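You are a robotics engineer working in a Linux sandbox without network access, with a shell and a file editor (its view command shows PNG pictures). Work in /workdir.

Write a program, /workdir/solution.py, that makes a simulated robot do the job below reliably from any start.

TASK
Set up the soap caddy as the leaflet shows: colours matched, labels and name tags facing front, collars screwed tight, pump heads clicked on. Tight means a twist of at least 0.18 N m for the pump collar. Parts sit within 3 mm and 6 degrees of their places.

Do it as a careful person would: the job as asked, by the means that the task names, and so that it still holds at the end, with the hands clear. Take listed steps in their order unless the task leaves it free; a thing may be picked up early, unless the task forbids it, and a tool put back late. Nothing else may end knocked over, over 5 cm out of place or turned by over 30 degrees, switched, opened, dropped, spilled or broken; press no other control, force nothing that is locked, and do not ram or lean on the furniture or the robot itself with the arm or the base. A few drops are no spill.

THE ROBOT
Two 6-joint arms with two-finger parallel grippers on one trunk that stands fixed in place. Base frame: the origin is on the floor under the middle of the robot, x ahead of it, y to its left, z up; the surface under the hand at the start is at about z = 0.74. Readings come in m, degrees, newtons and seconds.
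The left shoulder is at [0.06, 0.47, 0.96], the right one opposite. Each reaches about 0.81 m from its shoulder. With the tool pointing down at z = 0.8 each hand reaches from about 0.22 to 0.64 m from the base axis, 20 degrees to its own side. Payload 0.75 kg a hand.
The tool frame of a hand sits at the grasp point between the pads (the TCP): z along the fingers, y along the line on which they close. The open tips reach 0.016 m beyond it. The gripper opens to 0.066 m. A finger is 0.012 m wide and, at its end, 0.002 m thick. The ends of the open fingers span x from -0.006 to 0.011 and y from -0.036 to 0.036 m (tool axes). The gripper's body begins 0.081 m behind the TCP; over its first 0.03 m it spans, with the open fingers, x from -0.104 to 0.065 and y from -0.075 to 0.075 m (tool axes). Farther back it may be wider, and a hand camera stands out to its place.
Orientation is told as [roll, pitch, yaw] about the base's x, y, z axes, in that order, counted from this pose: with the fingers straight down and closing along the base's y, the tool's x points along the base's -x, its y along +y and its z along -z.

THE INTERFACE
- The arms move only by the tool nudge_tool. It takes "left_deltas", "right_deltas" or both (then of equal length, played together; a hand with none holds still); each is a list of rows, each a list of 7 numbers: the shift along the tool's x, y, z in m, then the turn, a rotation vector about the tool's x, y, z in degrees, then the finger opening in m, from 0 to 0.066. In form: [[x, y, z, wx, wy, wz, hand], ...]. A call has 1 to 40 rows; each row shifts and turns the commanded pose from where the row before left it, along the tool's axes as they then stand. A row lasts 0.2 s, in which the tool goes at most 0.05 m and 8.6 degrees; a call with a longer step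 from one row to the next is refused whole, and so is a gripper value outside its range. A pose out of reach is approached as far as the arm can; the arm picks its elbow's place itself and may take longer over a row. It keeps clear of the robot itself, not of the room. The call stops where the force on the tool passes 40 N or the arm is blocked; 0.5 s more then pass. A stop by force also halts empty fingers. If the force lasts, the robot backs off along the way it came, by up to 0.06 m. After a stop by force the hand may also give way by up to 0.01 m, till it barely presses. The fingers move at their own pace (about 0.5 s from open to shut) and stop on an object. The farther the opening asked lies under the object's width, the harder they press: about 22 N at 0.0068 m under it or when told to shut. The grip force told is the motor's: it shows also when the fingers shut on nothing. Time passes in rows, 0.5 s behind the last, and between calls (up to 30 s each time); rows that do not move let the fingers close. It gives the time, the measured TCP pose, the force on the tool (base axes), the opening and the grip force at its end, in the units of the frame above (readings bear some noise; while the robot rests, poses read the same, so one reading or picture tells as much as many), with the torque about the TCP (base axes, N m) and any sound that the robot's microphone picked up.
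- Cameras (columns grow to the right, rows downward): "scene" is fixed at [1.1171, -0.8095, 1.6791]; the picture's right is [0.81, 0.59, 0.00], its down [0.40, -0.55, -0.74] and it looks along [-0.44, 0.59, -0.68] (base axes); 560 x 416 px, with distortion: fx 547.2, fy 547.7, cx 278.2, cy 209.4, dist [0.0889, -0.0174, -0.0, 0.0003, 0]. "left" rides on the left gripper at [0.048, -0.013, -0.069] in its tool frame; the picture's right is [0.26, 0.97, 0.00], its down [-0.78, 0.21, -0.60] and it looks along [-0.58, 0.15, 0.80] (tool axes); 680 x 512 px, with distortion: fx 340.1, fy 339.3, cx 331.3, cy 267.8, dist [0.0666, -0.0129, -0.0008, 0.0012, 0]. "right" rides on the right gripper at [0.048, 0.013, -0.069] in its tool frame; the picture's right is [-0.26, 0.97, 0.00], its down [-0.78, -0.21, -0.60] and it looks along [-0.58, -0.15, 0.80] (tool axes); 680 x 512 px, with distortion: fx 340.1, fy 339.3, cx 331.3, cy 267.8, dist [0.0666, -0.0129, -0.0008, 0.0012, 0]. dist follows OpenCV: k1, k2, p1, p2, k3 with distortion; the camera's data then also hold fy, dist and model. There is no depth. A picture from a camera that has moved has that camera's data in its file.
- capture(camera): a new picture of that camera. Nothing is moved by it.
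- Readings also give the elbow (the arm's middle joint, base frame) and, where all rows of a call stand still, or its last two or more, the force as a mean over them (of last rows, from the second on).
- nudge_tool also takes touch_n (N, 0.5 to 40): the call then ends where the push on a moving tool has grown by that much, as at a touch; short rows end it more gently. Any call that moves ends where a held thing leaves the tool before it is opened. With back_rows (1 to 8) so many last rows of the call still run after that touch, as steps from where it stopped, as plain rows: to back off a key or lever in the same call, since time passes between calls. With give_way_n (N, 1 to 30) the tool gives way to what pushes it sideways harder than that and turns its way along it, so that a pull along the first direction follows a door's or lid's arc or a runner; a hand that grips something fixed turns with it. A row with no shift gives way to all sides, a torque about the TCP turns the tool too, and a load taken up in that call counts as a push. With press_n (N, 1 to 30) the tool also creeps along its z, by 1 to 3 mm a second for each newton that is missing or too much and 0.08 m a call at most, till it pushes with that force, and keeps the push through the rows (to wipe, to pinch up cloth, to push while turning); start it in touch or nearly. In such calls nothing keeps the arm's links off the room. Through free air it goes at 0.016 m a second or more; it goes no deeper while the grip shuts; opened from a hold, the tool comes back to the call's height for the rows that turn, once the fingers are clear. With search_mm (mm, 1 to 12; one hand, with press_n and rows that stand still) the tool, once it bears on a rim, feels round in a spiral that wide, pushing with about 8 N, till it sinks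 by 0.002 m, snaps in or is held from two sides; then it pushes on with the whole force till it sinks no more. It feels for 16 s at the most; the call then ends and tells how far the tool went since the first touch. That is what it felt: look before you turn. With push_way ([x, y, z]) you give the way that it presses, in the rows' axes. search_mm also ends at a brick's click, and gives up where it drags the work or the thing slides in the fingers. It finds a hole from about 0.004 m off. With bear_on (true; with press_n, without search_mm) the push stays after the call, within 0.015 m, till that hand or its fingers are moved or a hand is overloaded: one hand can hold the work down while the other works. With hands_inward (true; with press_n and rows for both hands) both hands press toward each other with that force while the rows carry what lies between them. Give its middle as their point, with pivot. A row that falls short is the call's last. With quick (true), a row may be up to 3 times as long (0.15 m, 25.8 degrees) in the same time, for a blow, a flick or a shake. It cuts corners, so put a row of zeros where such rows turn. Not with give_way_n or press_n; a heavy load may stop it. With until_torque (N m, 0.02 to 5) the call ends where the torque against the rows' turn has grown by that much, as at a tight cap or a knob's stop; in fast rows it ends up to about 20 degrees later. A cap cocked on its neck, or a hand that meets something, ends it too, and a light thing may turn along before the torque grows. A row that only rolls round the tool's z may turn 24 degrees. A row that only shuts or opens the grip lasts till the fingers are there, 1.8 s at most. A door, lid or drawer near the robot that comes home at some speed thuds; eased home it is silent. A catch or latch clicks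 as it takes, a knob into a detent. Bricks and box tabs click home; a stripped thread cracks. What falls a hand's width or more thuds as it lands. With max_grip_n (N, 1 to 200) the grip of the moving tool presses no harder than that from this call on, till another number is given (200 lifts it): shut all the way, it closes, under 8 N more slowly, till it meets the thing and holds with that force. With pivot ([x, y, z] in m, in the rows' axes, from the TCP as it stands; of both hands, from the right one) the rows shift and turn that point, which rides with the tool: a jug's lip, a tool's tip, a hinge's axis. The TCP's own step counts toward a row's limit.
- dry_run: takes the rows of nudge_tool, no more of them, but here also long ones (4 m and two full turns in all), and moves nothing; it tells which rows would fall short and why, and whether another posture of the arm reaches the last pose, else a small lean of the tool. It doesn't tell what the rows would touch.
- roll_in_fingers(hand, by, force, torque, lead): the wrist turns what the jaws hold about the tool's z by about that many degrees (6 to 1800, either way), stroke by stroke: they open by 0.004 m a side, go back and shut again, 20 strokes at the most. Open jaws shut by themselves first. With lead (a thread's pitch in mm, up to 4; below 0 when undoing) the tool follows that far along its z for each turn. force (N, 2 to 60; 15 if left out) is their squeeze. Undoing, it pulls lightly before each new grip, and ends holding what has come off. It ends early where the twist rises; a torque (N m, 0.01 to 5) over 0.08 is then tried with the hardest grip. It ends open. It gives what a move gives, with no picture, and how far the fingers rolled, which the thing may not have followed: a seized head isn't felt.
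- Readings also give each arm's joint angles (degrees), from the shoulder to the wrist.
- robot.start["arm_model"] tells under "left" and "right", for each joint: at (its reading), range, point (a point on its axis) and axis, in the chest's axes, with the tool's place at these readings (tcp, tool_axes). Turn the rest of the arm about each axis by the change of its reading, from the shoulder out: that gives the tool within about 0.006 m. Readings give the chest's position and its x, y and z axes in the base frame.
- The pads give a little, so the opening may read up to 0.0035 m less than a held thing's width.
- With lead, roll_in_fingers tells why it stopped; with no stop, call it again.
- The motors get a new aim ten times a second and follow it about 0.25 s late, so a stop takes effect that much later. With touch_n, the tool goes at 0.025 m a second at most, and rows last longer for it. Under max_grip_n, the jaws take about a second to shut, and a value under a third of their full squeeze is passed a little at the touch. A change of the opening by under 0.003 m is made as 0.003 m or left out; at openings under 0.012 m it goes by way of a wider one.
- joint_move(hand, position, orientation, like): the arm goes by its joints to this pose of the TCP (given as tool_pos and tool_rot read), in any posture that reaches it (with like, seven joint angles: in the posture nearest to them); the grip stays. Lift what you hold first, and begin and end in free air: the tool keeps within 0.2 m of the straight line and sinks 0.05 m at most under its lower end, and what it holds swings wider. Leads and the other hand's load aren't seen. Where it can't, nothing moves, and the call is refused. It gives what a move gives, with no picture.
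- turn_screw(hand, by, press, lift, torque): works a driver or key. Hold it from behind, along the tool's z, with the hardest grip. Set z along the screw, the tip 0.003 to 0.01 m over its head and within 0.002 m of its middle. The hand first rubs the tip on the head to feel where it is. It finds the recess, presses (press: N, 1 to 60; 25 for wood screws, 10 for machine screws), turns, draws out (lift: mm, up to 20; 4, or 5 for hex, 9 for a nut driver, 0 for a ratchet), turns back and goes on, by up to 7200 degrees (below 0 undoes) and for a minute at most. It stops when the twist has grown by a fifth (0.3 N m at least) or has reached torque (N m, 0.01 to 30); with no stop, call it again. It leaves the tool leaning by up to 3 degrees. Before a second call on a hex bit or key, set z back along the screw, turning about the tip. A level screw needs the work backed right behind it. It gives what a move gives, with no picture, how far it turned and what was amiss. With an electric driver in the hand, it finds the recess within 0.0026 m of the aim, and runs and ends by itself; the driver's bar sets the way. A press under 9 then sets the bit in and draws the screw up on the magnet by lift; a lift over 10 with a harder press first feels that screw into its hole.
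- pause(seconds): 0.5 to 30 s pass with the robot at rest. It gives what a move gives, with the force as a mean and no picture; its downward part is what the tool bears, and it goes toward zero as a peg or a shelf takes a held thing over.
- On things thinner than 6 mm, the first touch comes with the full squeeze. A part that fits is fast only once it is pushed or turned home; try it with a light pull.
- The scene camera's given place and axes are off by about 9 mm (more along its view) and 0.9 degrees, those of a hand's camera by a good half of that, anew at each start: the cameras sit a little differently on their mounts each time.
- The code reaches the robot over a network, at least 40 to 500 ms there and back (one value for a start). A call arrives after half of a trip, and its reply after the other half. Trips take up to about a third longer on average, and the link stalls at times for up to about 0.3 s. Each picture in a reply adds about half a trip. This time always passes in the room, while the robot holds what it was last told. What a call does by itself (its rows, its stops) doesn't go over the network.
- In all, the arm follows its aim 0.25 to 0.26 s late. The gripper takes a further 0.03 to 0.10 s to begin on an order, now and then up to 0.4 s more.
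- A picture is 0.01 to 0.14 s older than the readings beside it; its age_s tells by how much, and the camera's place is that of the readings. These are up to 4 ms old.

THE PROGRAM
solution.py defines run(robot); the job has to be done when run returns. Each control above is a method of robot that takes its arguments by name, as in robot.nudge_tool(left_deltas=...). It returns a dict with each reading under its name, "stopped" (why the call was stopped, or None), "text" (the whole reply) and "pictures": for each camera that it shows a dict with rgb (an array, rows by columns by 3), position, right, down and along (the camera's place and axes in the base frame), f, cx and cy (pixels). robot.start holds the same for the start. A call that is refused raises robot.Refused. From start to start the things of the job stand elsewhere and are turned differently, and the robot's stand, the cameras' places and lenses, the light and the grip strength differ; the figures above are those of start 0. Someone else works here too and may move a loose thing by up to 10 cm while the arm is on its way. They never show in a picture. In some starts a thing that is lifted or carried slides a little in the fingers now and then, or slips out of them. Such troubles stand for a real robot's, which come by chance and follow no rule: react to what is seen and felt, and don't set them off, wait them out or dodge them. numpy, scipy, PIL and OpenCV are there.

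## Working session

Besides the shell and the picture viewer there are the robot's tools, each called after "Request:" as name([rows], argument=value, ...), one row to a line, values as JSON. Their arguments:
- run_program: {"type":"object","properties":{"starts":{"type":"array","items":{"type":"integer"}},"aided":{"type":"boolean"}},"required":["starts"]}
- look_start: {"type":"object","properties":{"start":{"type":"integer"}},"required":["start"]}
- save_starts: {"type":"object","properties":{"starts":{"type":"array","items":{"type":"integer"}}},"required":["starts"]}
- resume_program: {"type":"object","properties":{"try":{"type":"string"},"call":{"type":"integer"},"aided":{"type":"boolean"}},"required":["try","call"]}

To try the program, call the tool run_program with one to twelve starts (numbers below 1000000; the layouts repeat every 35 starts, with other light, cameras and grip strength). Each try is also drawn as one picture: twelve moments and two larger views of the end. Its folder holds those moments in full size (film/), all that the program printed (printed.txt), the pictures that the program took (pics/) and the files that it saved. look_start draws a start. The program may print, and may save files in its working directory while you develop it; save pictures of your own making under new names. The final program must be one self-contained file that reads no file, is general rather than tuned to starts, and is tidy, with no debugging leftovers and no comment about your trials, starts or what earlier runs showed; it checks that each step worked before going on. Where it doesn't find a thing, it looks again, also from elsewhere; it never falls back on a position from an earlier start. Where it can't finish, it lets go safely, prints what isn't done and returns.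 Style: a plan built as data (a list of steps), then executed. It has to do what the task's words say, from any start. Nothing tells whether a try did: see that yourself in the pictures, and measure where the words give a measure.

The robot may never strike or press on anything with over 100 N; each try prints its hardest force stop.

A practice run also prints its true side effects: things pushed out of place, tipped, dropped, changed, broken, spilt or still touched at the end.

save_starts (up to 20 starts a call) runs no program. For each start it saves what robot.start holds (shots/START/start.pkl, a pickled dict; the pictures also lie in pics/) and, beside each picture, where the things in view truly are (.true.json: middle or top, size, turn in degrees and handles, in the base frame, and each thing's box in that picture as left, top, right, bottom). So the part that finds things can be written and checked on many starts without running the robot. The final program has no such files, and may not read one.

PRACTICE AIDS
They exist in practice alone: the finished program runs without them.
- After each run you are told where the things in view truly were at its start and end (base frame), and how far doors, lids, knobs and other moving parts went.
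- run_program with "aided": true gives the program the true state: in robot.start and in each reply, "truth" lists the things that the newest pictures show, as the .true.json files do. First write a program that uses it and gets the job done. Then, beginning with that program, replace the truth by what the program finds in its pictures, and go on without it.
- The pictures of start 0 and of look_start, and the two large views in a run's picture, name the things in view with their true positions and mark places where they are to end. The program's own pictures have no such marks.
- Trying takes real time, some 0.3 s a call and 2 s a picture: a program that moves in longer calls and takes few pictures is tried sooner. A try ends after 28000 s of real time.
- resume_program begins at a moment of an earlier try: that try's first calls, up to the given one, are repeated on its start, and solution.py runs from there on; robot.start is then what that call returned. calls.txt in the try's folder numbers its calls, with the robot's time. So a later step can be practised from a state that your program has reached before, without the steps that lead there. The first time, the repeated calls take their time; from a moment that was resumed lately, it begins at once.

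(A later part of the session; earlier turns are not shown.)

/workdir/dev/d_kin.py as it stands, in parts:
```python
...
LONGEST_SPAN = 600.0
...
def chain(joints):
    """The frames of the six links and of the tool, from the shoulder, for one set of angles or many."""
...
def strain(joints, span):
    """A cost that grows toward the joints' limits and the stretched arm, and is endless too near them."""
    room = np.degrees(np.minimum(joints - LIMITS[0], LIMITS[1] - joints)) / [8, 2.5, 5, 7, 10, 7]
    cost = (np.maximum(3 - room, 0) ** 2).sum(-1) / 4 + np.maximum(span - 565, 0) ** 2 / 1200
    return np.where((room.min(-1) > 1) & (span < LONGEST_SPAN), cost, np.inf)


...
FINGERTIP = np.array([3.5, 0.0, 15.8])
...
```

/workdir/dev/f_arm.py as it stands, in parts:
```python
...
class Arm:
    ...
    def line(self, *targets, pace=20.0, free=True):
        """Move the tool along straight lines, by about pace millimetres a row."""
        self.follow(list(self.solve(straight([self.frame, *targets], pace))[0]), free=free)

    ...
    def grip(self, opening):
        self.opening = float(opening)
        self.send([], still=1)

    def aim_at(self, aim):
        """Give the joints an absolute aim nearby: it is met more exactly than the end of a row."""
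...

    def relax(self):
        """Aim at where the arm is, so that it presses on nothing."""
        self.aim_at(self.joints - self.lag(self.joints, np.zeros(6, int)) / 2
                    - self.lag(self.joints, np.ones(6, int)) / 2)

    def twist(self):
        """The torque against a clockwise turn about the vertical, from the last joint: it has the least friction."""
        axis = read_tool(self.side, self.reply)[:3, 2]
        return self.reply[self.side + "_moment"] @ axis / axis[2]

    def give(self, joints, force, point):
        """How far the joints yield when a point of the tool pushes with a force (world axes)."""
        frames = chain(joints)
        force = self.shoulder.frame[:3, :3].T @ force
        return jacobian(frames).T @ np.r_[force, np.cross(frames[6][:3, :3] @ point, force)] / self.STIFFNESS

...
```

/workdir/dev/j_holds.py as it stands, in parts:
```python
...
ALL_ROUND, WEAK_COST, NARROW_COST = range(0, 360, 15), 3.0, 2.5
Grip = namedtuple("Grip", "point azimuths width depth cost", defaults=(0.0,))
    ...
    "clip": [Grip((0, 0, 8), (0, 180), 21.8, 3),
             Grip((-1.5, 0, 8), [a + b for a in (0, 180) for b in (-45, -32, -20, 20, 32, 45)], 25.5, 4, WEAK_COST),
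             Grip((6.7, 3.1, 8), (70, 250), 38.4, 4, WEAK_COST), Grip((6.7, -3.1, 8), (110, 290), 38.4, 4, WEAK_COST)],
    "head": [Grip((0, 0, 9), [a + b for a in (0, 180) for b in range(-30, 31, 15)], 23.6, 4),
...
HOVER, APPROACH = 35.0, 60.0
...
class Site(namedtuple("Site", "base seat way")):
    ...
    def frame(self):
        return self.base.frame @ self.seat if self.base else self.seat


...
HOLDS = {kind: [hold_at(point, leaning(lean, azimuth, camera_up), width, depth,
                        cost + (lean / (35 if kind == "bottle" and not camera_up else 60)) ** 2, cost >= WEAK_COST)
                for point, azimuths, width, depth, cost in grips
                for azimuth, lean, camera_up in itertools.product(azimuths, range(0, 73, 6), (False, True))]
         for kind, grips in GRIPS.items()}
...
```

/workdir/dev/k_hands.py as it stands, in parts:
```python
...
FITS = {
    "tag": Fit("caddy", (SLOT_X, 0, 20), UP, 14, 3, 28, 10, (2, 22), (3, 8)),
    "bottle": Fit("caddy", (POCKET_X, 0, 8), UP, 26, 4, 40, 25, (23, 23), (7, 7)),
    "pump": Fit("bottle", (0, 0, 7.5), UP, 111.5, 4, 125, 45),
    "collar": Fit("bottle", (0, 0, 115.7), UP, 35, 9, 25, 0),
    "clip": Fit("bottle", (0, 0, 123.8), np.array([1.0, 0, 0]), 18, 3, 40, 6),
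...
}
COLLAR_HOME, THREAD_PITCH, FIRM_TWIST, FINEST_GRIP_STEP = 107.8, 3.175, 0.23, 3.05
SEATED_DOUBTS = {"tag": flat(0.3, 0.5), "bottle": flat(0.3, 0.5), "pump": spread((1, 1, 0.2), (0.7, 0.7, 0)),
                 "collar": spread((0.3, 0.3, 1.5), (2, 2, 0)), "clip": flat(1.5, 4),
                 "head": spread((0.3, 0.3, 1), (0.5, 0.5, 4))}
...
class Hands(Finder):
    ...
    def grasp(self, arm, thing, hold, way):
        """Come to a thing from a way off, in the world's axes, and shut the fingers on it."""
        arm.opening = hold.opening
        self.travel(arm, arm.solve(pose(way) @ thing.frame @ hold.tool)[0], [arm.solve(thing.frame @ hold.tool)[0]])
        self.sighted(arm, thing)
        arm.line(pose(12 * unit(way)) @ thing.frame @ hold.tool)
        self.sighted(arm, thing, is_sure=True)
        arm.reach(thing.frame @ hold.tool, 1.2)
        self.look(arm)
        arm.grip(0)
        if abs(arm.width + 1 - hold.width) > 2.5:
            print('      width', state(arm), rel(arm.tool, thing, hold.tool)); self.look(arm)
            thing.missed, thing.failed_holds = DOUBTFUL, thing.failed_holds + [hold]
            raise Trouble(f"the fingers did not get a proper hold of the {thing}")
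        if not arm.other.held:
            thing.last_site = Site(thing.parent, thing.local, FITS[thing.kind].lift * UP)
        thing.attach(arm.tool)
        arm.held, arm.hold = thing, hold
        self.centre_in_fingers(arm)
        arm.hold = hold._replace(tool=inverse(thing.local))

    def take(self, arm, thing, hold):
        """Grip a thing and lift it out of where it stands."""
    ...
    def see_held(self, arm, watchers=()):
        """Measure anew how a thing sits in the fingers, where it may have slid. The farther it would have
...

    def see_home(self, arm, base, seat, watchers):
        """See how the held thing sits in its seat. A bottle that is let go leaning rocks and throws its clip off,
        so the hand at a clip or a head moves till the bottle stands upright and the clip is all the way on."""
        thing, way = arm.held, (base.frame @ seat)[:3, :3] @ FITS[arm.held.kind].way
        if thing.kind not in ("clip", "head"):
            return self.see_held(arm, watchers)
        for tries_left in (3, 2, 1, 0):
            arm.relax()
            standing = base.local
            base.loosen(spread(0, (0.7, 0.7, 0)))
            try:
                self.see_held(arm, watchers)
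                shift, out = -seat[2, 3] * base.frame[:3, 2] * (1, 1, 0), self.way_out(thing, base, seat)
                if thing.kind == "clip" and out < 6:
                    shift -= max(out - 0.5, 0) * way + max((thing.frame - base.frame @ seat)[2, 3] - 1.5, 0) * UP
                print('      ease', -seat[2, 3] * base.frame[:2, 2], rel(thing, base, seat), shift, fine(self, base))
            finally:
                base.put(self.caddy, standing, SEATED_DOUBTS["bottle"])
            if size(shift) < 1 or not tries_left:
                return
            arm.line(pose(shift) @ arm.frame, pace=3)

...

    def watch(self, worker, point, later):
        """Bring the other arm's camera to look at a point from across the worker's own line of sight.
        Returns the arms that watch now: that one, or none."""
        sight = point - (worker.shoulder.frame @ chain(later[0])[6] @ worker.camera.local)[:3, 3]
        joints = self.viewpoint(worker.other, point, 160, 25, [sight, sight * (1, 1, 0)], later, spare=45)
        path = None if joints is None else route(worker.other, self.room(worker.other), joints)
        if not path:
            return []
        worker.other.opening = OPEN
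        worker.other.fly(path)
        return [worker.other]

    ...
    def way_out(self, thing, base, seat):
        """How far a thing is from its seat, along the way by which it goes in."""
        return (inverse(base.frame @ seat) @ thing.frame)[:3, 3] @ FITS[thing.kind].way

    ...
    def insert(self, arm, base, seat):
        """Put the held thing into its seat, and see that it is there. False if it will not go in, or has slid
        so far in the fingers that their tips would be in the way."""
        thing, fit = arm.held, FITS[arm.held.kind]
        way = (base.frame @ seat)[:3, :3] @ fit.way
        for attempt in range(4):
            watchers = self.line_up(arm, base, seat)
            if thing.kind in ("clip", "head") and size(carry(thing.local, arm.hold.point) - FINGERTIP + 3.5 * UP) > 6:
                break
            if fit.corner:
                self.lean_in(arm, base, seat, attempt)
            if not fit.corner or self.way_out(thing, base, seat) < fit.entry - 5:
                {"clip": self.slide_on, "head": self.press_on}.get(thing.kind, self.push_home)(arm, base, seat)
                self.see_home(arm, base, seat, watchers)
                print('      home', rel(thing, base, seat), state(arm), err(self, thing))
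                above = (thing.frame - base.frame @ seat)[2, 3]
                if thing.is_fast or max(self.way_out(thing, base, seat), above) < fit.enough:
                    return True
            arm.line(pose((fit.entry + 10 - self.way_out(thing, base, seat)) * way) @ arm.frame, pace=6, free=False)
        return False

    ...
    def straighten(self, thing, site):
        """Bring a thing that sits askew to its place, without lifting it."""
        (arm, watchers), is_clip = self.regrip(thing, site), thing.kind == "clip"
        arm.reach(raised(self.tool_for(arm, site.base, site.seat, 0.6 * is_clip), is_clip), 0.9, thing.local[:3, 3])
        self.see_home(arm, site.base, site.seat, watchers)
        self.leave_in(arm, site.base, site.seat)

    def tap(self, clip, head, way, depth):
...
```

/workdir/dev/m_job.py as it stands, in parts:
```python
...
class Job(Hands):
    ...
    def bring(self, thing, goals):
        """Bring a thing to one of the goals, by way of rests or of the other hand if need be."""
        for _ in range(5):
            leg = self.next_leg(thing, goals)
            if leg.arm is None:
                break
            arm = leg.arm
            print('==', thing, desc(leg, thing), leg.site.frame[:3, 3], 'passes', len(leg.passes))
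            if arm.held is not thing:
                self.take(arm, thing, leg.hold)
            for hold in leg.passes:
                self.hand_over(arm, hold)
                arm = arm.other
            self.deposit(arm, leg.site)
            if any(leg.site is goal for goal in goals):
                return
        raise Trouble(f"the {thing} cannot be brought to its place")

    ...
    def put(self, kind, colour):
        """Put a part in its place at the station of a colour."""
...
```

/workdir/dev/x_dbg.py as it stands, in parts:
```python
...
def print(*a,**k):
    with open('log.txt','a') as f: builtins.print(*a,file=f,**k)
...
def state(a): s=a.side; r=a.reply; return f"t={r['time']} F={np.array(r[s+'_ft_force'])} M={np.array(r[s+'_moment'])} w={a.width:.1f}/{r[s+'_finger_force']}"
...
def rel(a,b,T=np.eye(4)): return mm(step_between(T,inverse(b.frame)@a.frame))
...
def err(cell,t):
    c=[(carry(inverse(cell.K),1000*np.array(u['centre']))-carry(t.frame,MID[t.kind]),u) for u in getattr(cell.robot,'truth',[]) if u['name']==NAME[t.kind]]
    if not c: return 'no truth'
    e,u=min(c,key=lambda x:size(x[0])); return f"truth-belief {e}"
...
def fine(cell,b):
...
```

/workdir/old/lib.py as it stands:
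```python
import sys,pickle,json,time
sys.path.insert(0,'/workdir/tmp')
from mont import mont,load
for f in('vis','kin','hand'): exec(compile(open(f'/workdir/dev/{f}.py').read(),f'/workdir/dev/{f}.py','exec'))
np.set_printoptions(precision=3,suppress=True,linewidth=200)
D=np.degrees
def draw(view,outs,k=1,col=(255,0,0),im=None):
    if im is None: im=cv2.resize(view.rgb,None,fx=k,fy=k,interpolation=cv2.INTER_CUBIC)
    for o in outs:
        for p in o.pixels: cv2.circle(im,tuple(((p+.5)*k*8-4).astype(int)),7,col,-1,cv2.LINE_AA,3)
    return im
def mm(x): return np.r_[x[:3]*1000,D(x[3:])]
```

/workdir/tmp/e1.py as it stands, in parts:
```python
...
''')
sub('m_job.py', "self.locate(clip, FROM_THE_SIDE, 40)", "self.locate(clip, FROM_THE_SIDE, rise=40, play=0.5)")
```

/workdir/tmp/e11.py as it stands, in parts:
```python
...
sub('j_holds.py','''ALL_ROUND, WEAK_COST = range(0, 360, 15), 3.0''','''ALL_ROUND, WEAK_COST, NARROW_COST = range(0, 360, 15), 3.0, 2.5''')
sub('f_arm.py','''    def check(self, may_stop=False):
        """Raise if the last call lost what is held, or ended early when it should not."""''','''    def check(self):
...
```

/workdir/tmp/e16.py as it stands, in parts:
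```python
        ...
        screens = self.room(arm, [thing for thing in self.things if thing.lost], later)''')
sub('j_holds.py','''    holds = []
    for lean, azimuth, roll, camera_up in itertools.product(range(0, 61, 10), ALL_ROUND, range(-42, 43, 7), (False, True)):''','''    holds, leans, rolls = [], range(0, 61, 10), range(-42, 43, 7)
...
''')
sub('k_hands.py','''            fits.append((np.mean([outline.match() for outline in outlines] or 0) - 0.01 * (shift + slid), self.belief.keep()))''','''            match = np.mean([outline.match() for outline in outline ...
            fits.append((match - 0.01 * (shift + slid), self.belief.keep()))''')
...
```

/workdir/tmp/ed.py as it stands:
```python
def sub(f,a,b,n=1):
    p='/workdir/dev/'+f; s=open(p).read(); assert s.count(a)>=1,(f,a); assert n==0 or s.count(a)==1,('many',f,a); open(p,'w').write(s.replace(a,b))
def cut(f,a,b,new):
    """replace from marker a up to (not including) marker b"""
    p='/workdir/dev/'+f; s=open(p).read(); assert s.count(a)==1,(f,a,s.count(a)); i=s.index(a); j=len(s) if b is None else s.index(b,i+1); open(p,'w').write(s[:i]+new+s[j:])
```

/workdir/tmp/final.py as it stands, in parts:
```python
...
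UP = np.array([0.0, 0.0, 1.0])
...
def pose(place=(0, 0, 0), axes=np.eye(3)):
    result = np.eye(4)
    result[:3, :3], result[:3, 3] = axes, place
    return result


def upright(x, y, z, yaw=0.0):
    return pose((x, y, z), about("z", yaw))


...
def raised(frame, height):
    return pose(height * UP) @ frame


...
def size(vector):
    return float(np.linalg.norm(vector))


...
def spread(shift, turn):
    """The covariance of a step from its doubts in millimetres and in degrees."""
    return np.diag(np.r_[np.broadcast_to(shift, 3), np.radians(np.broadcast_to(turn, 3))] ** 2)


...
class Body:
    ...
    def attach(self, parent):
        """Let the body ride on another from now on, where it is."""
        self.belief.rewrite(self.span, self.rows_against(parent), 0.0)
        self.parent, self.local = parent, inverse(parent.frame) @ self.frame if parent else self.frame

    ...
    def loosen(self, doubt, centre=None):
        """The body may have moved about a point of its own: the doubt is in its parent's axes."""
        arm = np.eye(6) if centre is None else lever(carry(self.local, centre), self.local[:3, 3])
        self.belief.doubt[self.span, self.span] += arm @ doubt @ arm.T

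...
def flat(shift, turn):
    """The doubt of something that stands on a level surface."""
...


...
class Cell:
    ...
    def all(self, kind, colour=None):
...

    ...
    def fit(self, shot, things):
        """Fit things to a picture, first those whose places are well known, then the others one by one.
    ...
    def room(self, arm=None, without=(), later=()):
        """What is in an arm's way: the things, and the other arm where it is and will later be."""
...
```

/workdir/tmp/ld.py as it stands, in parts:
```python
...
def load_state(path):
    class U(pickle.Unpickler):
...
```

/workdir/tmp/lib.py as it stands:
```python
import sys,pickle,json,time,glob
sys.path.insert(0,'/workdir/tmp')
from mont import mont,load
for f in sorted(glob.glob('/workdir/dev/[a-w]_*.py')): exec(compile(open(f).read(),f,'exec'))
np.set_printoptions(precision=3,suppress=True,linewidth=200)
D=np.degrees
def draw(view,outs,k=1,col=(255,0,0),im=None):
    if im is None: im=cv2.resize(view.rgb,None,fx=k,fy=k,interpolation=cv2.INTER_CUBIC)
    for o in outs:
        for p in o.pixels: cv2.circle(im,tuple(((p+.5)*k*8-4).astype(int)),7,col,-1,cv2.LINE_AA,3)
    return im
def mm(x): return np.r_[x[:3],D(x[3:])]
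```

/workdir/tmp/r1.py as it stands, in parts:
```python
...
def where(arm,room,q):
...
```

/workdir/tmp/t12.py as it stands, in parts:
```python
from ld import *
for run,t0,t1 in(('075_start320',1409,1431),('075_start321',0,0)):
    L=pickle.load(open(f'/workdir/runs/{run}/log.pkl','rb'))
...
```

```bash
cd /workdir; grep -a -n "home" runs/075_start321/log.txt | cut -c1-200; grep -a -n -B12 -A6 "home.* 1[0-9]\.[0-9]* .*t=1[5-7]" runs/075_start321/log.txt | cut -c1-260 | head -60
```

```text
158:      home [-0.13 -0.32 -0.77 -0.22  1.37  0.62] t=311.0 F=[-4.1  2.8  3.5] M=[-0.04 -0.11  0.05] w=2.7/33.1 truth-belief [-1.48  2.    0.71]
175:      home [ 0.09 -0.16  0.29  0.42  0.52  0.15] t=360.0 F=[-7.5 -6.   5.7] M=[-0.04 -0.05 -0.08] w=2.7/32.5 truth-belief [-0.82 -0.27 -0.32]
192:      home [ 1.   -0.46  0.27 -0.29  0.08 -0.19] t=402.0 F=[-1.1 -2.   8.4] M=[-0.23  0.08 -0.01] w=2.7/33.1 truth-belief [-1.61  0.16 -0.16]
213:      home [ 0.16 -0.56  0.15 -0.42 -0.   -0.13] t=469.7 F=[-0.2 -1.9  5.2] M=[-0.16  0.07  0.03] w=22.8/32.7 truth-belief [0.49 0.43 0.78]
230:      home [-0.2   0.9   0.16  1.23  0.17  0.3 ] t=517.5 F=[-1.6 -2.6  4.5] M=[-0.07  0.08  0.  ] w=22.8/33.1 truth-belief [-0.27  0.62  0.72]
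247:      home [ 0.17 -0.36  0.57  0.23  0.34 -0.16] t=563.1 F=[-4.5 -4.3  5.3] M=[-0.03  0.12  0.02] w=22.8/33.1 truth-belief [0.26 0.02 0.25]
263:      home [-1.03  0.03  1.    0.2   0.25  1.42] t=613.3 F=[ 2.1 -2.7  6.9] M=[ 0.16  0.07 -0.02] w=11.6/32.4 truth-belief [ 0.32  0.53 -0.66]
279:      home [ 1.3   1.01  0.49  0.25 -0.5   0.18] t=661.4 F=[-0.2 -0.1  6.6] M=[ 0.01  0.08 -0.08] w=11.6/32.7 truth-belief [-0.54  0.31  0.52]
295:      home [ 0.19 -0.62  0.57 -0.3   0.12  0.11] t=720.1 F=[ 1.4 -1.8  6.1] M=[-0.07  0.05 -0.04] w=11.6/33.0 truth-belief [-0.35  1.69  0.44]
311:      home [-0.05  0.17 -0.45  0.08 -0.06  0.54] t=770.0 F=[-1.1  0.3  6.4] M=[0.04 0.03 0.02] w=30.9/33.2 truth-belief [0.13 0.48 0.52]
341:      home [-0.38  0.52 -0.17  0.02 -0.12 -0.13] t=961.2 F=[-1.8  2.   4.5] M=[-0.04 -0.05  0.  ] w=30.3/32.8 truth-belief [-0.45  0.81  0.21]
372:      home [-1.16  0.04  0.02 -0.77 -0.94 -0.05] t=1160.8 F=[-1.7  1.9  4.6] M=[-0.03  0.   -0.01] w=29.9/32.2 truth-belief [  4.47 -71.56  -8.  ]
404:      home [ 1.01 -0.21  0.56 -0.59 -0.31  0.94] t=1342.3 F=[-1.2 -1.6 -0.4] M=[ 0.08 -0.06  0.07] w=20.7/33.0 truth-belief [-0.1   0.36  0.39]
425:      home [ 0.61  0.29  0.18  0.51  0.89 -0.72] t=1403.8 F=[ 2.2 -2.2 -1.5] M=[-0.01  0.02  0.02] w=20.7/33.0 truth-belief [-0.97  0.76  0.79]
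448:      home [ 1.58 -0.61  0.04 -0.23  0.12 -0.51] t=1457.0 F=[0.  1.3 0.4] M=[-0.1  -0.01 -0.01] w=20.7/33.1 truth-belief [-1.2   0.01  0.92]
469:      home [ 1.12  0.01  0.85 -0.32  0.29 -0.58] t=1507.2 F=[ 1.3  0.9 -1.9] M=[ 0.1  -0.02  0.01] w=20.7/32.9 truth-belief [-1.12  0.29 -0.01]
498:      home [ 2.39  0.13 18.78 -1.39 -0.3  -0.18] t=1571.5 F=[-3.2  4.  -0.4] M=[-0.13 -0.05 -0.08] w=23.8/33.1 truth-belief [0.47 1.13 0.04]
518:      home [-0.54 -7.97 10.84  0.58 -1.28  2.05] t=1609.3 F=[-3.9  6.1 -1.1] M=[-0.07 -0.04 -0.06] w=23.8/32.8 truth-belief [-0.15  0.86  0.64]
558:      home [ 0.35  0.31 -0.03  0.03 -1.96  2.71] t=1713.6 F=[ 0.5 -2.8  0.4] M=[0.   0.01 0.  ] w=23.8/33.2 truth-belief [-0.39  0.29 -0.43]
586:      home [ 1.22  0.01 -0.56 -0.52 -0.67  0.09] t=1784.2 F=[-1.6  0.9 -0.2] M=[ 0.   -0.04 -0.01] w=24.1/33.0 truth-belief [-0.86  0.83  0.44]
486-      own [ 1.64  0.11 25.08 -0.02  0.08  0.28] [-0.78 -0.3   0.14  0.88  0.13 -0.71] truth-belief [-0.07  0.37 -0.06]
487-   look 252 line_up tool [-0.33 -0.01 -0.08 -0.05 -0.04  0.09] r caddy:0.79 head:0.66 0.4s
488-      obs [ 1.57  0.13 24.3   0.12  1.21 -0.16] [-0.19 -0.38  0.64  1.47  1.06 -1.04] truth-belief [-0.1   0.46  1.  ]
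489-      reach [-3.29  0.16 18.1  -0.05  0.82  0.11]
490-      down [ 3.3   0.66 12.76 -0.33 -0.3   0.22]
491-      press 3 [ 3.21  0.67 12.7  -0.57 -0.54  0.43] t=1563.1 F=[ 1.8 -1.1  9.7] M=[-0.12 -0.11 -0.06] w=23.8/33.2 
492-      press 6 [ 1.86  1.58 13.06 -0.55 -0.48  0.72] t=1564.0 F=[ 5.1 -5.4 11.2] M=[-0.17 -0.01  0.03] w=23.8/33.3 FINE B(-50.5,-112.3 t1) c(0.4,0.3,124 y1 t1) h(1.9,1.3,151 y2 t3)
493-      press 9 [ 0.72  2.28 13.07 -0.43 -0.51  1.21] t=1565.1 F=[ 2.8 -1.  15.3] M=[-0.27 -0.08  0.  ] w=23.8/32.9 FINE B(-51.5,-112.2 t1) c(-0.6,0.2,124 y1 t1) h(0.9,1.3,152 y1 t3)
494-   look 254 held2 [np.float64(0.71), np.float64(0.64), np.float64(0.66), np.float64(0.7)] [-0.7  -0.46  0.1   2.06  0.48 -0.84]
495-      ease [ 3.11 -0.6 ] [ 2.92  0.68 13.61 -0.92  0.33 -0.04] [ 3.11 -0.6  -0.  ] FINE B(-51.5,-112.2 t1) c(-0.6,0.2,124 y2 t1) h(0.9,1.3,152 y2 t3)
496-   look 256 held2 [np.float64(0.71), np.float64(0.67), np.float64(0.61), np.float64(0.61)] [-0.62 -0.48 -0.16  2.15  0.45 -0.91]
497-      ease [ 0.52 -0.41] [ 2.19 -0.27 18.78 -1.33 -0.47 -0.62] [ 0.52 -0.41 -0.  ] FINE B(-50.5,-112.3) c(1.4,0.1,124 y2) h(2.8,0.5,157 y1 t3)
498:      home [ 2.39  0.13 18.78 -1.39 -0.3  -0.18] t=1571.5 F=[-3.2  4.  -0.4] M=[-0.13 -0.05 -0.08] w=23.8/33.1 truth-belief [0.47 1.13 0.04]
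499-   look 258 held2 [np.float64(0.74), np.float64(0.7), np.float64(0.66), np.float64(0.74)] [-0.7  -0.24  0.16  0.94  0.77 -0.67]
500-   look 259 line_up tool [-0.04 -0.09 -0.36  0.    0.01 -0.01] l head:0.85 0.4s
501-      own [ 0.8   1.2  19.47 -0.52  0.23  0.24] [-0.72 -0.31  0.1   1.06  0.51 -0.75] truth-belief [0.01 0.69 0.42]
502-   look 260 line_up tool [-0.28 -0.04 -0.11 -0.04  0.02  0.06] r caddy:0.80 head:0.75 0.4s
503-      obs [ 0.72  1.29 18.97 -0.67  0.54 -0.09] [-0.28 -0.32  0.4   1.38  0.64 -0.86] truth-belief [0.11 0.66 0.99]
504-      reach [-0.97  0.39 19.57  0.24  0.02 -0.15]
--
506-      press 3 [-0.13 -0.52  7.45  0.13 -0.41 -0.03] t=1593.6 F=[-1.8  1.1  6.9] M=[-0.08 -0.02 -0.01] w=23.8/33.1 
507-      press 6 [-0.32 -0.11  3.87  0.13 -0.34 -0.11] t=1594.5 F=[ 2.7 -4.  12.6] M=[ 0.04 -0.01  0.05] w=23.8/33.4 FINE B(-50.5,-112.3) c(-0.7,-0.8,124 y2) h(-0.2,-0.4,143 y1 t2)
508-      ! 1595.6 ['heard: snap']
509-      press 9 [-0.29  0.79 -0.46  0.43 -0.06  0.07] t=1595.6 F=[ 1.2 -0.8 16.1] M=[-0.21 -0.14 -0.03] w=23.8/33.4 FINE B(-50.5,-112.3) c(-0.6,0.2,124 y2) h(-0.2,0.6,139 y1 t2)
510-   look 262 held2 [np.float64(0.65), np.float64(0.61), np.float64(0.61), np.float64(0.64)] [-0.75 -0.43  0.24  0.79 -0.15 -1.05]
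511-      ease [ 1.19 -1.74] [-0.54 -1.93  1.45  0.74 -0.67  0.46] [ 1.19 -1.74 -0.  ] FINE B(-50.5,-112.3 t1) c(-0.7,-0.8,124 y2 t1) h(-1.2,-0.3,138 y1 t2)
512-   look 264 held2 [np.float64(0.62), np.float64(0.62), np.float64(0.57), np.float64(0.62)] [-0.83 -0.42  0.42  0.38 -0.53 -1.18]
513-      ease [-0.58 -2.42] [-1.89 -5.12  3.13  1.02 -1.8   1.18] [-0.58 -2.42 -0.  ] FINE B(-50.6,-113.3 t1) c(-0.7,-1.8,124 y1 t1) h(-0.3,-1.6,138 y1 t2)
514-   look 266 held2 [np.float64(0.64), np.float64(0.61), np.float64(0.58), np.float64(0.57)] [-0.93 -0.4   0.58  0.1  -0.81 -1.23]
515-      ease [-1.41 -3.08] [-3.36 -8.37  7.18  1.46 -2.41  1.39] [-1.41 -3.08 -0.  ] FINE B(-50.6,-114.3 t2) c(-0.8,-2.8,124 y1 t2) h(-0.4,-3.6,138 y1 t2)
516-   look 268 held2 [np.float64(0.6), np.float64(0.52), np.float64(0.51), np.float64(0.53)] [-0.88 -0.38  0.5  -0.18 -0.64 -1.37]
517-      ease [-0.65 -1.32] [-2.37 -9.08 10.77  0.97 -2.    2.02] [-0.65 -1.32 -0.  ] FINE B(-50.7,-116.3 t4) c(-0.8,-3.8,124 y2 t4) h(-0.4,-4.6,138 y2 t2)
518:      home [-0.54 -7.97 10.84  0.58 -1.28  2.05] t=1609.3 F=[-3.9  6.1 -1.1] M=[-0.07 -0.04 -0.06] w=23.8/32.8 truth-belief [-0.15  0.86  0.64]
519-      relaxed t=1612.3 F=[-2.7  5.  -2.1] M=[-0.12 -0.07 -0.09] w=23.8/33.1 FINE B(-50.7,-115.3 t3) c(-0.8,-3.8,124 y1 t3) h(-0.4,-4.6,138 y1 t2)
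520-   look 269 sighted tool [-0.11  0.07 -0.12  0.04  0.03 -0.01] l teal clip:0.47 0.2s
521-   seated [ 0.08 -0.14  0.48 -0.11 -0.14 -0.14] truth-belief [0.52 1.43 0.28] 842 TRUE c(1,1,14d) c(1,-1,-1d) c(0,1,-2d) h(1,1,1d)
522-SAVED s26 call 843
523-STEP 26 see that the orange lock clip sits right call 843 t 1616.4 cpu 228
524-   look 270 locate tool [ 0.36  0.15 -0.14  0.03 -0.16 -0.02] r caddy:0.82 0.4s
```

```bash
cd /workdir; cat tmp/ld.py; cat > tmp/t20.py <<'E'
from ld import *
import glob
for run in ['075_start320','075_start321','075_start319','075_start318','075_start322']:
    for s in (21,24,25,26,28,30):
        try: c=load_state(f'/workdir/runs/{run}/s{s}.pkl',None)
        except Exception as e: print(run,s,repr(e)[:80]); continue
        a=c.arms['left']; print(run,s,np.degrees(a.learnt[0]).round(2),np.degrees(a.learnt[1]).round(2),np.degrees(a.joints).round(0))
E
cd tmp; python3 t20.py
```

```text
from stub import *
import io
def load_state(path):
    class U(pickle.Unpickler):
        def persistent_load(self,p): return globals()[p[1]] if p[0]=='class' else SHAPES[p[1]]
        def find_class(self,m,n): return globals()[n] if n in globals() and isinstance(globals()[n],type) and not m.startswith('numpy') else super().find_class(m,n)
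    cell=U(io.BytesIO(pickle.load(open(path,'rb')))).load()
    for a in cell.arms.values(): a.other=cell.arms['left' if a.side=='right' else 'right']
    return cell
075_start320 21 TypeError('load_state() takes 1 positional argument but 2 were given')
075_start320 24 TypeError('load_state() takes 1 positional argument but 2 were given')
075_start320 25 TypeError('load_state() takes 1 positional argument but 2 were given')
075_start320 26 TypeError('load_state() takes 1 positional argument but 2 were given')
075_start320 28 TypeError('load_state() takes 1 positional argument but 2 were given')
075_start320 30 TypeError('load_state() takes 1 positional argument but 2 were given')
075_start321 21 TypeError('load_state() takes 1 positional argument but 2 were given')
075_start321 24 TypeError('load_state() takes 1 positional argument but 2 were given')
075_start321 25 TypeError('load_state() takes 1 positional argument but 2 were given')
075_start321 26 TypeError('load_state() takes 1 positional argument but 2 were given')
075_start321 28 TypeError('load_state() takes 1 positional argument but 2 were given')
075_start321 30 TypeError('load_state() takes 1 positional argument but 2 were given')
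075_start319 21 TypeError('load_state() takes 1 positional argument but 2 were given')
075_start319 24 TypeError('load_state() takes 1 positional argument but 2 were given')
075_start319 25 TypeError('load_state() takes 1 positional argument but 2 were given')
075_start319 26 TypeError('load_state() takes 1 positional argument but 2 were given')
075_start319 28 TypeError('load_state() takes 1 positional argument but 2 were given')
075_start319 30 TypeError('load_state() takes 1 positional argument but 2 were given')
075_start318 21 TypeError('load_state() takes 1 positional argument but 2 were given')
075_start318 24 TypeError('load_state() takes 1 positional argument but 2 were given')
075_start318 25 TypeError('load_state() takes 1 positional argument but 2 were given')
075_start318 26 TypeError('load_state() takes 1 positional argument but 2 were given')
075_start318 28 TypeError('load_state() takes 1 positional argument but 2 were given')
075_start318 30 TypeError('load_state() takes 1 positional argument but 2 were given')
075_start322 21 TypeError('load_state() takes 1 positional argument but 2 were given')
075_start322 24 TypeError('load_state() takes 1 positional argument but 2 were given')
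075_start322 25 TypeError('load_state() takes 1 positional argument but 2 were given')
075_start322 26 TypeError('load_state() takes 1 positional argument but 2 were given')
075_start322 28 TypeError('load_state() takes 1 positional argument but 2 were given')
075_start322 30 TypeError('load_state() takes 1 positional argument but 2 were given')
```

```bash
cd /workdir/tmp; sed -i "s/.pkl',None)/.pkl')/" t20.py; python3 t20.py; cat stub.py
```

```text
075_start320 21 [ 0.    0.15  0.04 -0.14  0.05  0.08] [-0.01 -0.01 -0.12 -0.07  0.26  0.06] [-53.  44.  50.   5.  79. -59.]
075_start320 24 [ 0.03 -0.15  0.76  0.48  0.01  0.08] [ 0.06 -0.29 -0.07  0.08 -0.22  0.15] [-39.  44.  55. -42.  64.  80.]
075_start320 25 [ 0.01 -0.1   0.7   0.43  0.08  0.08] [-0.   -0.27 -0.2  -0.04 -0.03  0.15] [-0. -6. 94. -0. 91. -0.]
075_start320 26 [ 0.12  0.14  0.27  0.01 -0.03  0.06] [-0.04  0.13  0.32 -0.07  0.35 -0.04] [-65.  56.  29.  22.  63. -47.]
075_start320 28 FileNotFoundError(2, 'No such file or directory')
075_start320 30 FileNotFoundError(2, 'No such file or directory')
075_start321 21 [ 0.04 -0.06  0.36 -0.08  0.2   0.11] [ 0.07 -0.14 -0.2   0.   -0.08 -0.02] [-43.  35.  71.  -7.  55.  16.]
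075_start321 24 [-0.09 -0.19  0.01  0.39 -0.05 -0.15] [-0.11 -0.12 -0.1   0.03  0.05 -0.27] [-35.  56.  33. -37.  76.  83.]
075_start321 25 [-0.15 -0.24 -0.03  0.41 -0.02 -0.27] [-0.24 -0.14 -0.2   0.09  0.13 -0.32] [-0. -6. 95.  0. 91. -0.]
075_start321 26 [ 0.19  0.05  0.19 -0.05  0.23  0.23] [ 0.02 -0.11  0.05 -0.36  0.22 -0.14] [-57.  55.  32.  18.  57. -24.]
075_start321 28 [-0.11 -0.13  0.3   0.15  0.23  0.15] [-0.11 -0.12  0.06 -0.27 -0.03 -0.1 ] [-53.  43.  52.  15.  60. -32.]
075_start321 30 [-0.04 -0.23  0.79  0.08 -0.26 -0.01] [-0.04 -0.46  0.56  0.09 -0.35 -0.02] [-47.  42.  50.   5.  81. 157.]
075_start319 21 [ 0.1  -0.09  0.26 -0.2  -0.28  0.19] [-0.01 -0.14  0.21  0.01 -0.14  0.05] [ -37.   28.   79.   -0.   76. -127.]
075_start319 24 [ 0.06 -0.07  0.49  0.2  -0.31  0.15] [-0.06 -0.21 -0.   -0.05 -0.13 -0.04] [-21.  49.  52. -49.  94.  63.]
075_start319 25 [ 0.05 -0.1   0.44 -0.21  0.12  0.33] [-0.02 -0.36 -0.15 -0.34  0.   -0.05] [-65.  43.  58.  45.  83.  41.]
075_start319 26 [ 0.13  0.04  0.29  0.1  -0.11  0.16] [-0.04 -0.09  0.09 -0.28 -0.11 -0.14] [-51.  38.  58.   9.  69. -23.]
075_start319 28 [ 0.07  0.06  0.29 -0.02 -0.23  0.23] [-0.11 -0.23  0.08 -0.05 -0.18  0.08] [-43.  38.  56.  -0.  88. 103.]
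075_start319 30 [-0.   -0.09  0.36 -0.   -0.09  0.11] [-0.19  0.01 -0.01  0.01 -0.13 -0.19] [-38.  27.  75.   2.  79. -40.]
075_start318 21 [-0.05  0.02  0.12 -0.02 -0.17  0.05] [-0.01 -0.02 -0.02  0.21  0.12 -0.08] [ -46.   30.   76.    2.   73. -140.]
075_start318 24 [-0.   -0.1   0.13  0.55 -0.01  0.09] [-0.   -0.05 -0.11  0.05 -0.07 -0.3 ] [-29.  47.  57. -48.  84.  60.]
075_start318 25 [-0.03  0.02  0.07  0.54  0.06  0.12] [-0.08 -0.   -0.28  0.03  0.09 -0.29] [-0. -6. 95.  0. 91.  0.]
075_start318 26 [ 0.05  0.25  0.03  0.03  0.18 -0.14] [ 0.03 -0.04 -0.22 -0.01  0.14  0.02] [-57.  43.  48.   9.  70. -29.]
075_start318 28 [-0.05  0.19  0.23 -0.02 -0.09  0.12] [-0.03 -0.33  0.21 -0.03  0.18 -0.12] [-52.  38.  56.   5.  80. 153.]
075_start318 30 [ 0.01  0.15 -0.05 -0.05  0.25  0.27] [-0.03  0.13 -0.22 -0.06  0.25 -0.  ] [-47.  28.  73.   6.  77. -91.]
075_start322 21 [-0.03  0.07  0.01 -0.07  0.43  0.1 ] [-0.01  0.1  -0.32 -0.3   0.03 -0.03] [-52.  44.  52.   9.  79. -67.]
075_start322 24 [-0.12 -0.29  0.14  0.45  0.17 -0.2 ] [-0.1  -0.13 -0.04 -0.04 -0.1  -0.27] [-45.  31.  80. -38.  41.  71.]
075_start322 25 [-0.09 -0.23  0.16  0.45  0.21  0.07] [-0.04 -0.11 -0.   -0.05 -0.   -0.17] [ 0. -6. 95.  0. 91.  0.]
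075_start322 26 [0.03 0.08 0.27 0.08 0.04 0.03] [ 0.03  0.11  0.05 -0.23 -0.05 -0.06] [-58.  48.  45.   3.  51.  -7.]
075_start322 28 [-0.05 -0.15  0.48  0.03 -0.08 -0.19] [-0.07 -0.22  0.11 -0.06  0.01 -0.31] [-58.  46.  42.  13.  75. 137.]
075_start322 30 [-0.03 -0.05  0.25 -0.04  0.13  0.12] [-0.01  0.01 -0.   -0.12  0.08 -0.09] [-50.  38.  56.   1.  75. -19.]
from lib import *
def desc(leg,t):
    if leg.arm is None: return 'NONE'
    z=-(t.frame@leg.hold.tool)[:3,2]; return f"{leg.arm.side[0]}{D(np.arccos(min(z[2],1))):.0f}{'u' if leg.hold.tool[2,0]>0 else 'd'}:{leg.cost:.1f}"
class Stub:
    def __init__(s,n): s.start=pickle.load(open(f'/workdir/shots/{n}/start.pkl','rb'))
def stub(n):
    tr=json.load(open(f'/workdir/shots/{n}/pics/000_scene.true.json'))['things']
    b=np.mean([t['centre'] for t in tr if t['name']=='square pump bottle'],0)*1000; p=np.mean([t['centre'] for t in tr if t['name']=='dip tube pump'],0)*1000
    d=p-b; yaw=np.arctan2(d[1],d[0])-np.arctan2(580,-22); o=b+spin([0,0,yaw])@[40,290,0]; o[2]=740; K=pose(o,spin([0,0,yaw]))
    cell=Job(Stub(n),K); cell.K=K
    def put(t,T): t.put(None,T,spread(0,0)); t.lost=False
    put(cell.all('caddy')[0],upright(30,0,0))
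    for i,(k,yw,hy) in enumerate(zip((-1,0,1),(4,8,-6),(15,-10,0))):
        for kind,x,cols,a in(('bottle',-40,('purple','teal','orange'),yw),('tag',55,('orange','purple','teal'),0),('clip',130.3,('teal','orange','purple'),0)):
            put(cell.all(kind,cols[i])[0],upright(x,-290+k*85,4,a))
        put(cell.all('holder')[i],upright(55,-290+k*85,4)); put(cell.all('collar')[i],upright(35,290+k*85,4)); put(cell.all('head')[i],upright(115,290+k*85,4,hy))
    for kind,name,mid in(('collar','pump collar',0),('head','press-on pump head',13.3)):
        for t,u in zip(cell.all(kind),[u for u in tr if u['name']==name]):
            c=carry(inverse(K),1000*np.array(u['centre'])); a=u['yaw']-90-D(yaw); near=min(cell.all(kind),key=lambda t:size(t.frame[:2,3]-c[:2])); put(near,upright(c[0],c[1],4,a)@pose((-mid,0,0)))
    cell.belief.doubt*=1e-4
    return cell
def mm(x): return np.r_[x[:3],np.degrees(x[3:])]
```

```bash
cd /workdir; for f in runs/06[5-9]_*/log.txt runs/07*/log.txt; do grep -a -A6 "^== .*clip.*w\(25.5\|38.4\)" $f | grep -a "^==\|width\|TROUBLE" | cut -c1-170 | sed "s|^|$(dirname $f | cut -c6-) |"; done; cat dev/c_belief.py | sed -n 1,120p
```

```text
069_start242 == purple clip right lean 42 az 212 down w25.5 cost 12.71 [ -10. -315.    4.] passes 0
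074_start308 == purple clip right lean 48 az 200 down w25.5 cost 14.21 [ -10. -280.    4.] passes 0
074_start310 == purple clip right lean 48 az 200 down w25.5 cost 13.91 [ -10. -245.    4.] passes 0
075_start312 == purple clip right lean 42 az 212 down w25.5 cost 12.73 [ -10. -315.    4.] passes 0


# ---------------------------------------------------------------------- what is known, and how well

SCREEN_MARGINS = {"caddy": -2.0, "tray": None, "holder": None}


class Belief:
    """The bodies whose poses are estimated, and the joint covariance of their errors."""

    def __init__(self):
        self.bodies, self.doubt = [], np.zeros((0, 0))

    def add(self, body, doubt):
        body.span = slice(len(self.doubt), len(self.doubt) + len(doubt))
        self.bodies.append(body)
        self.doubt = block_diag(self.doubt, doubt)

    def drop_from(self, body):
        """Forget a body and all that were added after it."""
        self.bodies, self.doubt = self.bodies[:self.bodies.index(body)], self.doubt[:body.span.start, :body.span.start]

    def keep(self):
        return self.doubt.copy(), [dict(vars(body)) for body in self.bodies]

    def restore(self, kept):
        self.doubt = kept[0].copy()
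        for body, state in zip(self.bodies, kept[1]):
            vars(body).update(state)

    def correct(self, step):
        for body in self.bodies:
            if step[body.span].any():
                body.correct(step[body.span])

    def rewrite(self, span, rows, noise):
        """Make a part of the errors a linear mix of all of them, plus fresh noise."""
        cross = rows @ self.doubt
        self.doubt[span], self.doubt[:, span] = cross, cross.T
        self.doubt[span, span] = cross @ rows.T + noise

    def measure(self, rows, misses, noise):
        """Take in measurements that are linear in the errors."""
        cross = self.doubt @ rows.T
        gain = np.linalg.solve(rows @ cross + noise, cross.T).T
        self.correct(gain @ misses)
        self.doubt -= gain @ cross.T
        self.doubt = (self.doubt + self.doubt.T) / 2


class Body:
    """Something with an estimated pose in the frame of its parent, or of the world if it has none."""

    def __init__(self, belief, parent, local, doubt, shape=None, tone=None):
        self.belief, self.parent, self.local, self.shape, self.tone = belief, parent, local, shape, tone
        belief.add(self, doubt)

    @property
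    def frame(self):
        return self.parent.frame @ self.local if self.parent else self.local

    def correct(self, step):
        self.local = shifted(self.local, step)

    def own_rows(self):
        return np.eye(6)

    def rows(self, point):
        """How the belief's errors shift a point of this body, and turn the body, in the world's axes."""
        rows = self.parent.rows(point) if self.parent else np.zeros((6, len(self.belief.doubt)))
        axes = np.kron(np.eye(2), self.parent.frame[:3, :3]) if self.parent else np.eye(6)
        rows[:, self.span] += lever(self.frame[:3, 3], point) @ axes @ self.own_rows()
        return rows

    def rows_against(self, other, point=None):
        """The same for the motion against another body or the world, in that body's axes."""
        point = self.frame[:3, 3] if point is None else point
        if other is None:
            return self.rows(point)
        return np.kron(np.eye(2), other.frame[:3, :3].T) @ (self.rows(point) - other.rows(point))

    def doubt_against(self, other):
        """How far, as a standard deviation, the body's outskirts may be off."""
        rows = self.rows_against(other, carry(self.frame, self.shape.middle))
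        rows[3:] *= 0.6 * self.shape.radius
        return np.sqrt(np.abs(np.linalg.eigvalsh(rows @ self.belief.doubt @ rows.T)[-1]))

    def attach(self, parent):
        """Let the body ride on another from now on, where it is."""
        self.belief.rewrite(self.span, self.rows_against(parent), 0.0)
        self.parent, self.local = parent, inverse(parent.frame) @ self.frame if parent else self.frame

    def put(self, parent, local, doubt):
        """Forget what was known of the body and start again."""
        self.parent, self.local = parent, local
        self.belief.rewrite(self.span, np.zeros((6, len(self.belief.doubt))), doubt)

    def loosen(self, doubt, centre=None):
        """The body may have moved about a point of its own: the doubt is in its parent's axes."""
        arm = np.eye(6) if centre is None else lever(carry(self.local, centre), self.local[:3, 3])
        self.belief.doubt[self.span, self.span] += arm @ doubt @ arm.T

    def rides_on(self, other):
        return self.parent is not None and (self.parent is other or self.parent.rides_on(other))


class Shot:
    """A view and the body of its camera; and the hands (with margins) and things that may hide others in it."""

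    def __init__(self, view, camera, hands=(), things=()):
        self.view, self.camera, self.hands, self.things = view, camera, hands, things

    def frozen(self):
        """The same shot with its camera and the hands left where they are now, to use when the arms have moved."""
        belief = self.camera.belief
        camera = Body(belief, self.camera, np.eye(4), spread(0, 0))
        camera.attach(None)
        hands = [(Body(belief, camera, inverse(camera.frame) @ hand.frame, np.zeros((0, 0)), hand.shape), margin)
                 for hand, margin in self.hands]
        return Shot(self.view, camera, hands, self.things)
```

```bash
cd /workdir; cp -r dev dev_bak12; cd tmp; cat > e77.py <<'E'
from ed import *
# 1: a clip that swings square in a slanting hold
sub('k_hands.py','''        arm.grip(0)
        if abs(arm.width + 1 - hold.width) > 2.5:
''','''        arm.grip(0)
        square = HOLDS[thing.kind][0].width
        if hold.is_weak and abs(arm.width + 1 - square) < 1.5 and hold.width < square + 5:
            swing = upright(0, 0, 0, np.degrees(np.arctan(-hold.tool[0, 1] / hold.tool[1, 1])))
            thing.put(thing.parent, thing.local @ swing, flat(3, 3))
            hold = hold._replace(width=square)
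            print('      swung', state(arm))
        if abs(arm.width + 1 - hold.width) > 2.5:
''')
sub('k_hands.py','''"""Come to a thing from a way off, in the world's axes, and shut the fingers on it."""''',
'''"""Come to a thing from a way off, in the world's axes, and shut the fingers on it.
        A clip that is taken askew may swing square between the pads; that will do, too."""''')
sub('m_job.py','''                self.take(arm, thing, leg.hold)
''','''                self.take(arm, thing, leg.hold)
                if arm.hold.width != leg.hold.width:
                    continue
''')
sub('j_holds.py','''             Grip((-1.5, 0, 8), [a + b for a in (0, 180) for b in (-45, -32, -20, 20, 32, 45)], 25.5, 4, WEAK_COST),
''','''             Grip((-1.5, 0, 8), (-32, 32, 148, 212), 25.5, 4, WEAK_COST),
             Grip((-1.5, 0, 8), [a + b for a in (0, 180) for b in (-45, -20, 20, 45)], 25.5, 4, WEAK_COST + 0.7),
''')
sub('d_kin.py','''    return np.where((room.min(-1) > 1) & (span < LONGEST_SPAN), cost, np.inf)
''','''    is_able = (room > (1, 0.4, 1, 1, 1, 1)).all(-1) & (span < LONGEST_SPAN)
    return np.where(is_able, cost + 6 * (room[..., 1] < 1), np.inf)
''')
# 2 and 3: seeing a clip or a head home
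cut('k_hands.py','    def see_home(','    def watch(','''    def see_lean(self, arm, bottle, seat, watchers):
        """How far a bottle's neck leans off its place, and how far the held thing is from its seat on that neck."""
        standing = bottle.local
        bottle.loosen(spread(0, (0.7, 0.7, 0)))
        try:
            self.see_held(arm, watchers)
            return seat[2, 3] * bottle.frame[:3, 2] * (1, 1, 0), (arm.held.frame - bottle.frame @ seat)[:3, 3]
        finally:
            bottle.put(self.caddy, standing, SEATED_DOUBTS["bottle"])

    def see_home(self, arm, base, seat, watchers):
        """See how far the held thing is from its seat. A bottle that is let go leaning or lifted throws its clip off,
        so the hand at a clip or a head moves till the bottle stands. A clip that binds on the stem is waggled."""
        thing, way = arm.held, (base.frame @ seat)[:3, :3] @ FITS[arm.held.kind].way
        if thing.kind not in ("clip", "head"):
            self.see_held(arm, watchers)
            return self.way_out(thing, base, seat)
        for tries_left in (3, 2, 1, 0):
            arm.relax(RESTING_WEIGHT * thing.is_fast)
            lean, miss = self.see_lean(arm, base, seat, watchers)
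            out, shift, waggle = miss @ way, -lean, []
            if thing.is_fast and out > 2.5:
                shift = (base.frame @ seat - thing.frame)[:3, 3]
            if thing.kind == "clip" and out < 6:
                shift -= max(out - 0.5, 0) * (tries_left > 1) * way + max(miss[2] - 1.5, 0) * UP
                if lean @ way < -1.5 and out > 2:
                    waggle = [shift + aside * np.cross(UP, way) for aside in (-1.5, 1.5)]
            print('      ease', -lean[:2], miss, shift, len(waggle), fine(self, base))
            if not tries_left or (size(shift) < 1 and not waggle):
                return out
            arm.line(*[pose(step) @ arm.frame for step in (*waggle, shift)], pace=3)

    def let_go(self, arm):
        """Take the load off, open the fingers and lift them clear."""
        arm.relax(RESTING_WEIGHT * arm.held.is_fast)
        if arm.held.kind in ('clip', 'head'): print('      relaxed', state(arm), rel(arm.held, arm.held.next_site.base, arm.held.next_site.seat) if arm.held.next_site and arm.held.next_site.base else '', fine(self, arm.held))
        arm.held.attach(None)
        arm.held = None
        arm.grip(arm.hold.opening)
        arm.line(raised(arm.frame, HOVER), pace=10)

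''')
sub('k_hands.py','''                self.see_home(arm, base, seat, watchers)
                print('      home', rel(thing, base, seat), state(arm), err(self, thing))
                above = (thing.frame - base.frame @ seat)[2, 3]
                if thing.is_fast or max(self.way_out(thing, base, seat), above) < fit.enough:
''','''                out = self.see_home(arm, base, seat, watchers)
                print('      home', rel(thing, base, seat), state(arm), err(self, thing))
                if thing.is_fast or max(out, (thing.frame - base.frame @ seat)[2, 3]) < fit.enough:
''')
sub('k_hands.py','''        self.see_home(arm, site.base, site.seat, watchers)
        if not head.is_fast and self.way_out(head, site.base, site.seat) > 1.5:
''','''        if self.see_home(arm, site.base, site.seat, watchers) > 1.5 and not head.is_fast:
''')
sub('k_hands.py','''COLLAR_HOME, THREAD_PITCH, FIRM_TWIST, FINEST_GRIP_STEP = 107.8, 3.175, 0.23, 3.05''',
'''COLLAR_HOME, THREAD_PITCH, FIRM_TWIST, FINEST_GRIP_STEP, RESTING_WEIGHT = 107.8, 3.175, 0.23, 3.05, 2.0''')
cut('f_arm.py','    def relax(','    def twist(','''    def relax(self, weight=0.0):
        """Aim at where the arm is, so that it presses on nothing, or only rests on it with a light weight."""
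        lag = np.mean([self.lag(self.joints, np.full(6, way)) for way in (0, 1)], axis=0)
        before = self.joints
        self.aim_at(self.joints - lag + self.give(self.joints, -weight * UP, FINGERTIP))
        if self.held and self.held.kind == 'head': print('      relax', weight, np.degrees(before), np.degrees(self.joints - before), np.degrees(self.joints - self.aim), (chain(self.joints)[6] - chain(before)[6])[:3, 3])

''')
E
python3 e77.py; cd ..; cat fin.py; grep -n "is_fast" dev/*.py | grep -v x_dbg | cut -c1-170
```

```text
import glob,re,ast,sys,collections
src=''.join(open(f).read() for f in sorted(glob.glob('/workdir/dev/[a-w]_*.py')))
out=[]
for l in src.split('\n'):
    s=l.strip()
    if s.startswith(('print(','dbg_')) or re.match(r"if .*: print\(",s): continue
    l=re.sub(r'; print\(.*$','',l)
    out.append(re.sub(r'\bsay\(','print(',l))
src='\n'.join(out); dest=sys.argv[1] if len(sys.argv)>1 else '/workdir/solution.py'
open(dest,'w').write(src)
tree=ast.parse(src)
import builtins
loads=collections.Counter(); stores=collections.Counter()
for n in ast.walk(tree):
    if isinstance(n,ast.Name): (loads if isinstance(n.ctx,ast.Load) else stores)[n.id]+=1
    elif isinstance(n,ast.Attribute): (loads if isinstance(n.ctx,ast.Load) else stores)[n.attr]+=1
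    elif isinstance(n,(ast.FunctionDef,ast.ClassDef)): stores[n.name]+=1
    elif isinstance(n,ast.arg): stores[n.arg]+=1
    elif isinstance(n,ast.alias): stores[n.asname or n.name]+=1
    elif isinstance(n,ast.ExceptHandler) and n.name: stores[n.name]+=1
print('never read:',[k for k in stores if not loads[k] and not k.startswith('_')])
print('undefined:',{n.id for n in ast.walk(tree) if isinstance(n,ast.Name) and n.id not in stores and not hasattr(builtins,n.id)})
for f in ast.walk(tree):
    if isinstance(f,ast.FunctionDef):
        L={n.id for n in ast.walk(f) if isinstance(n,ast.Name) and isinstance(n.ctx,ast.Load)}
        S={n.id for n in ast.walk(f) if isinstance(n,ast.Name) and isinstance(n.ctx,ast.Store)}|{a.arg for a in f.args.args}
        u=S-L-{'_','self'}
        if u: print('unused in',f.name,u)
print(len(out),'lines; long:',[i+1 for i,l in enumerate(out) if len(l)>125])
dev/h_cell.py:14:        self.lost = self.is_fast = self.is_faint = False
dev/k_hands.py:120:        if match < 0.25 and not thing.is_fast:
dev/k_hands.py:141:            arm.relax(RESTING_WEIGHT * thing.is_fast)
dev/k_hands.py:144:            if thing.is_fast and out > 2.5:
dev/k_hands.py:157:        arm.relax(RESTING_WEIGHT * arm.held.is_fast)
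dev/k_hands.py:288:        head.is_fast = "snap" in arm.reply["text"]
dev/k_hands.py:305:                if thing.is_fast or max(out, (thing.frame - base.frame @ seat)[2, 3]) < fit.enough:
dev/k_hands.py:360:        if self.see_home(arm, site.base, site.seat, watchers) > 1.5 and not head.is_fast:
dev/k_hands.py:362:        head.is_fast = True
dev/k_hands.py:422:        collar.is_fast = True
dev/m_job.py:181:        if not thing.is_fast:
dev/m_job.py:231:            if arm.held and (arm.held.is_fast or arm.width < 0.4 * arm.hold.width):
```

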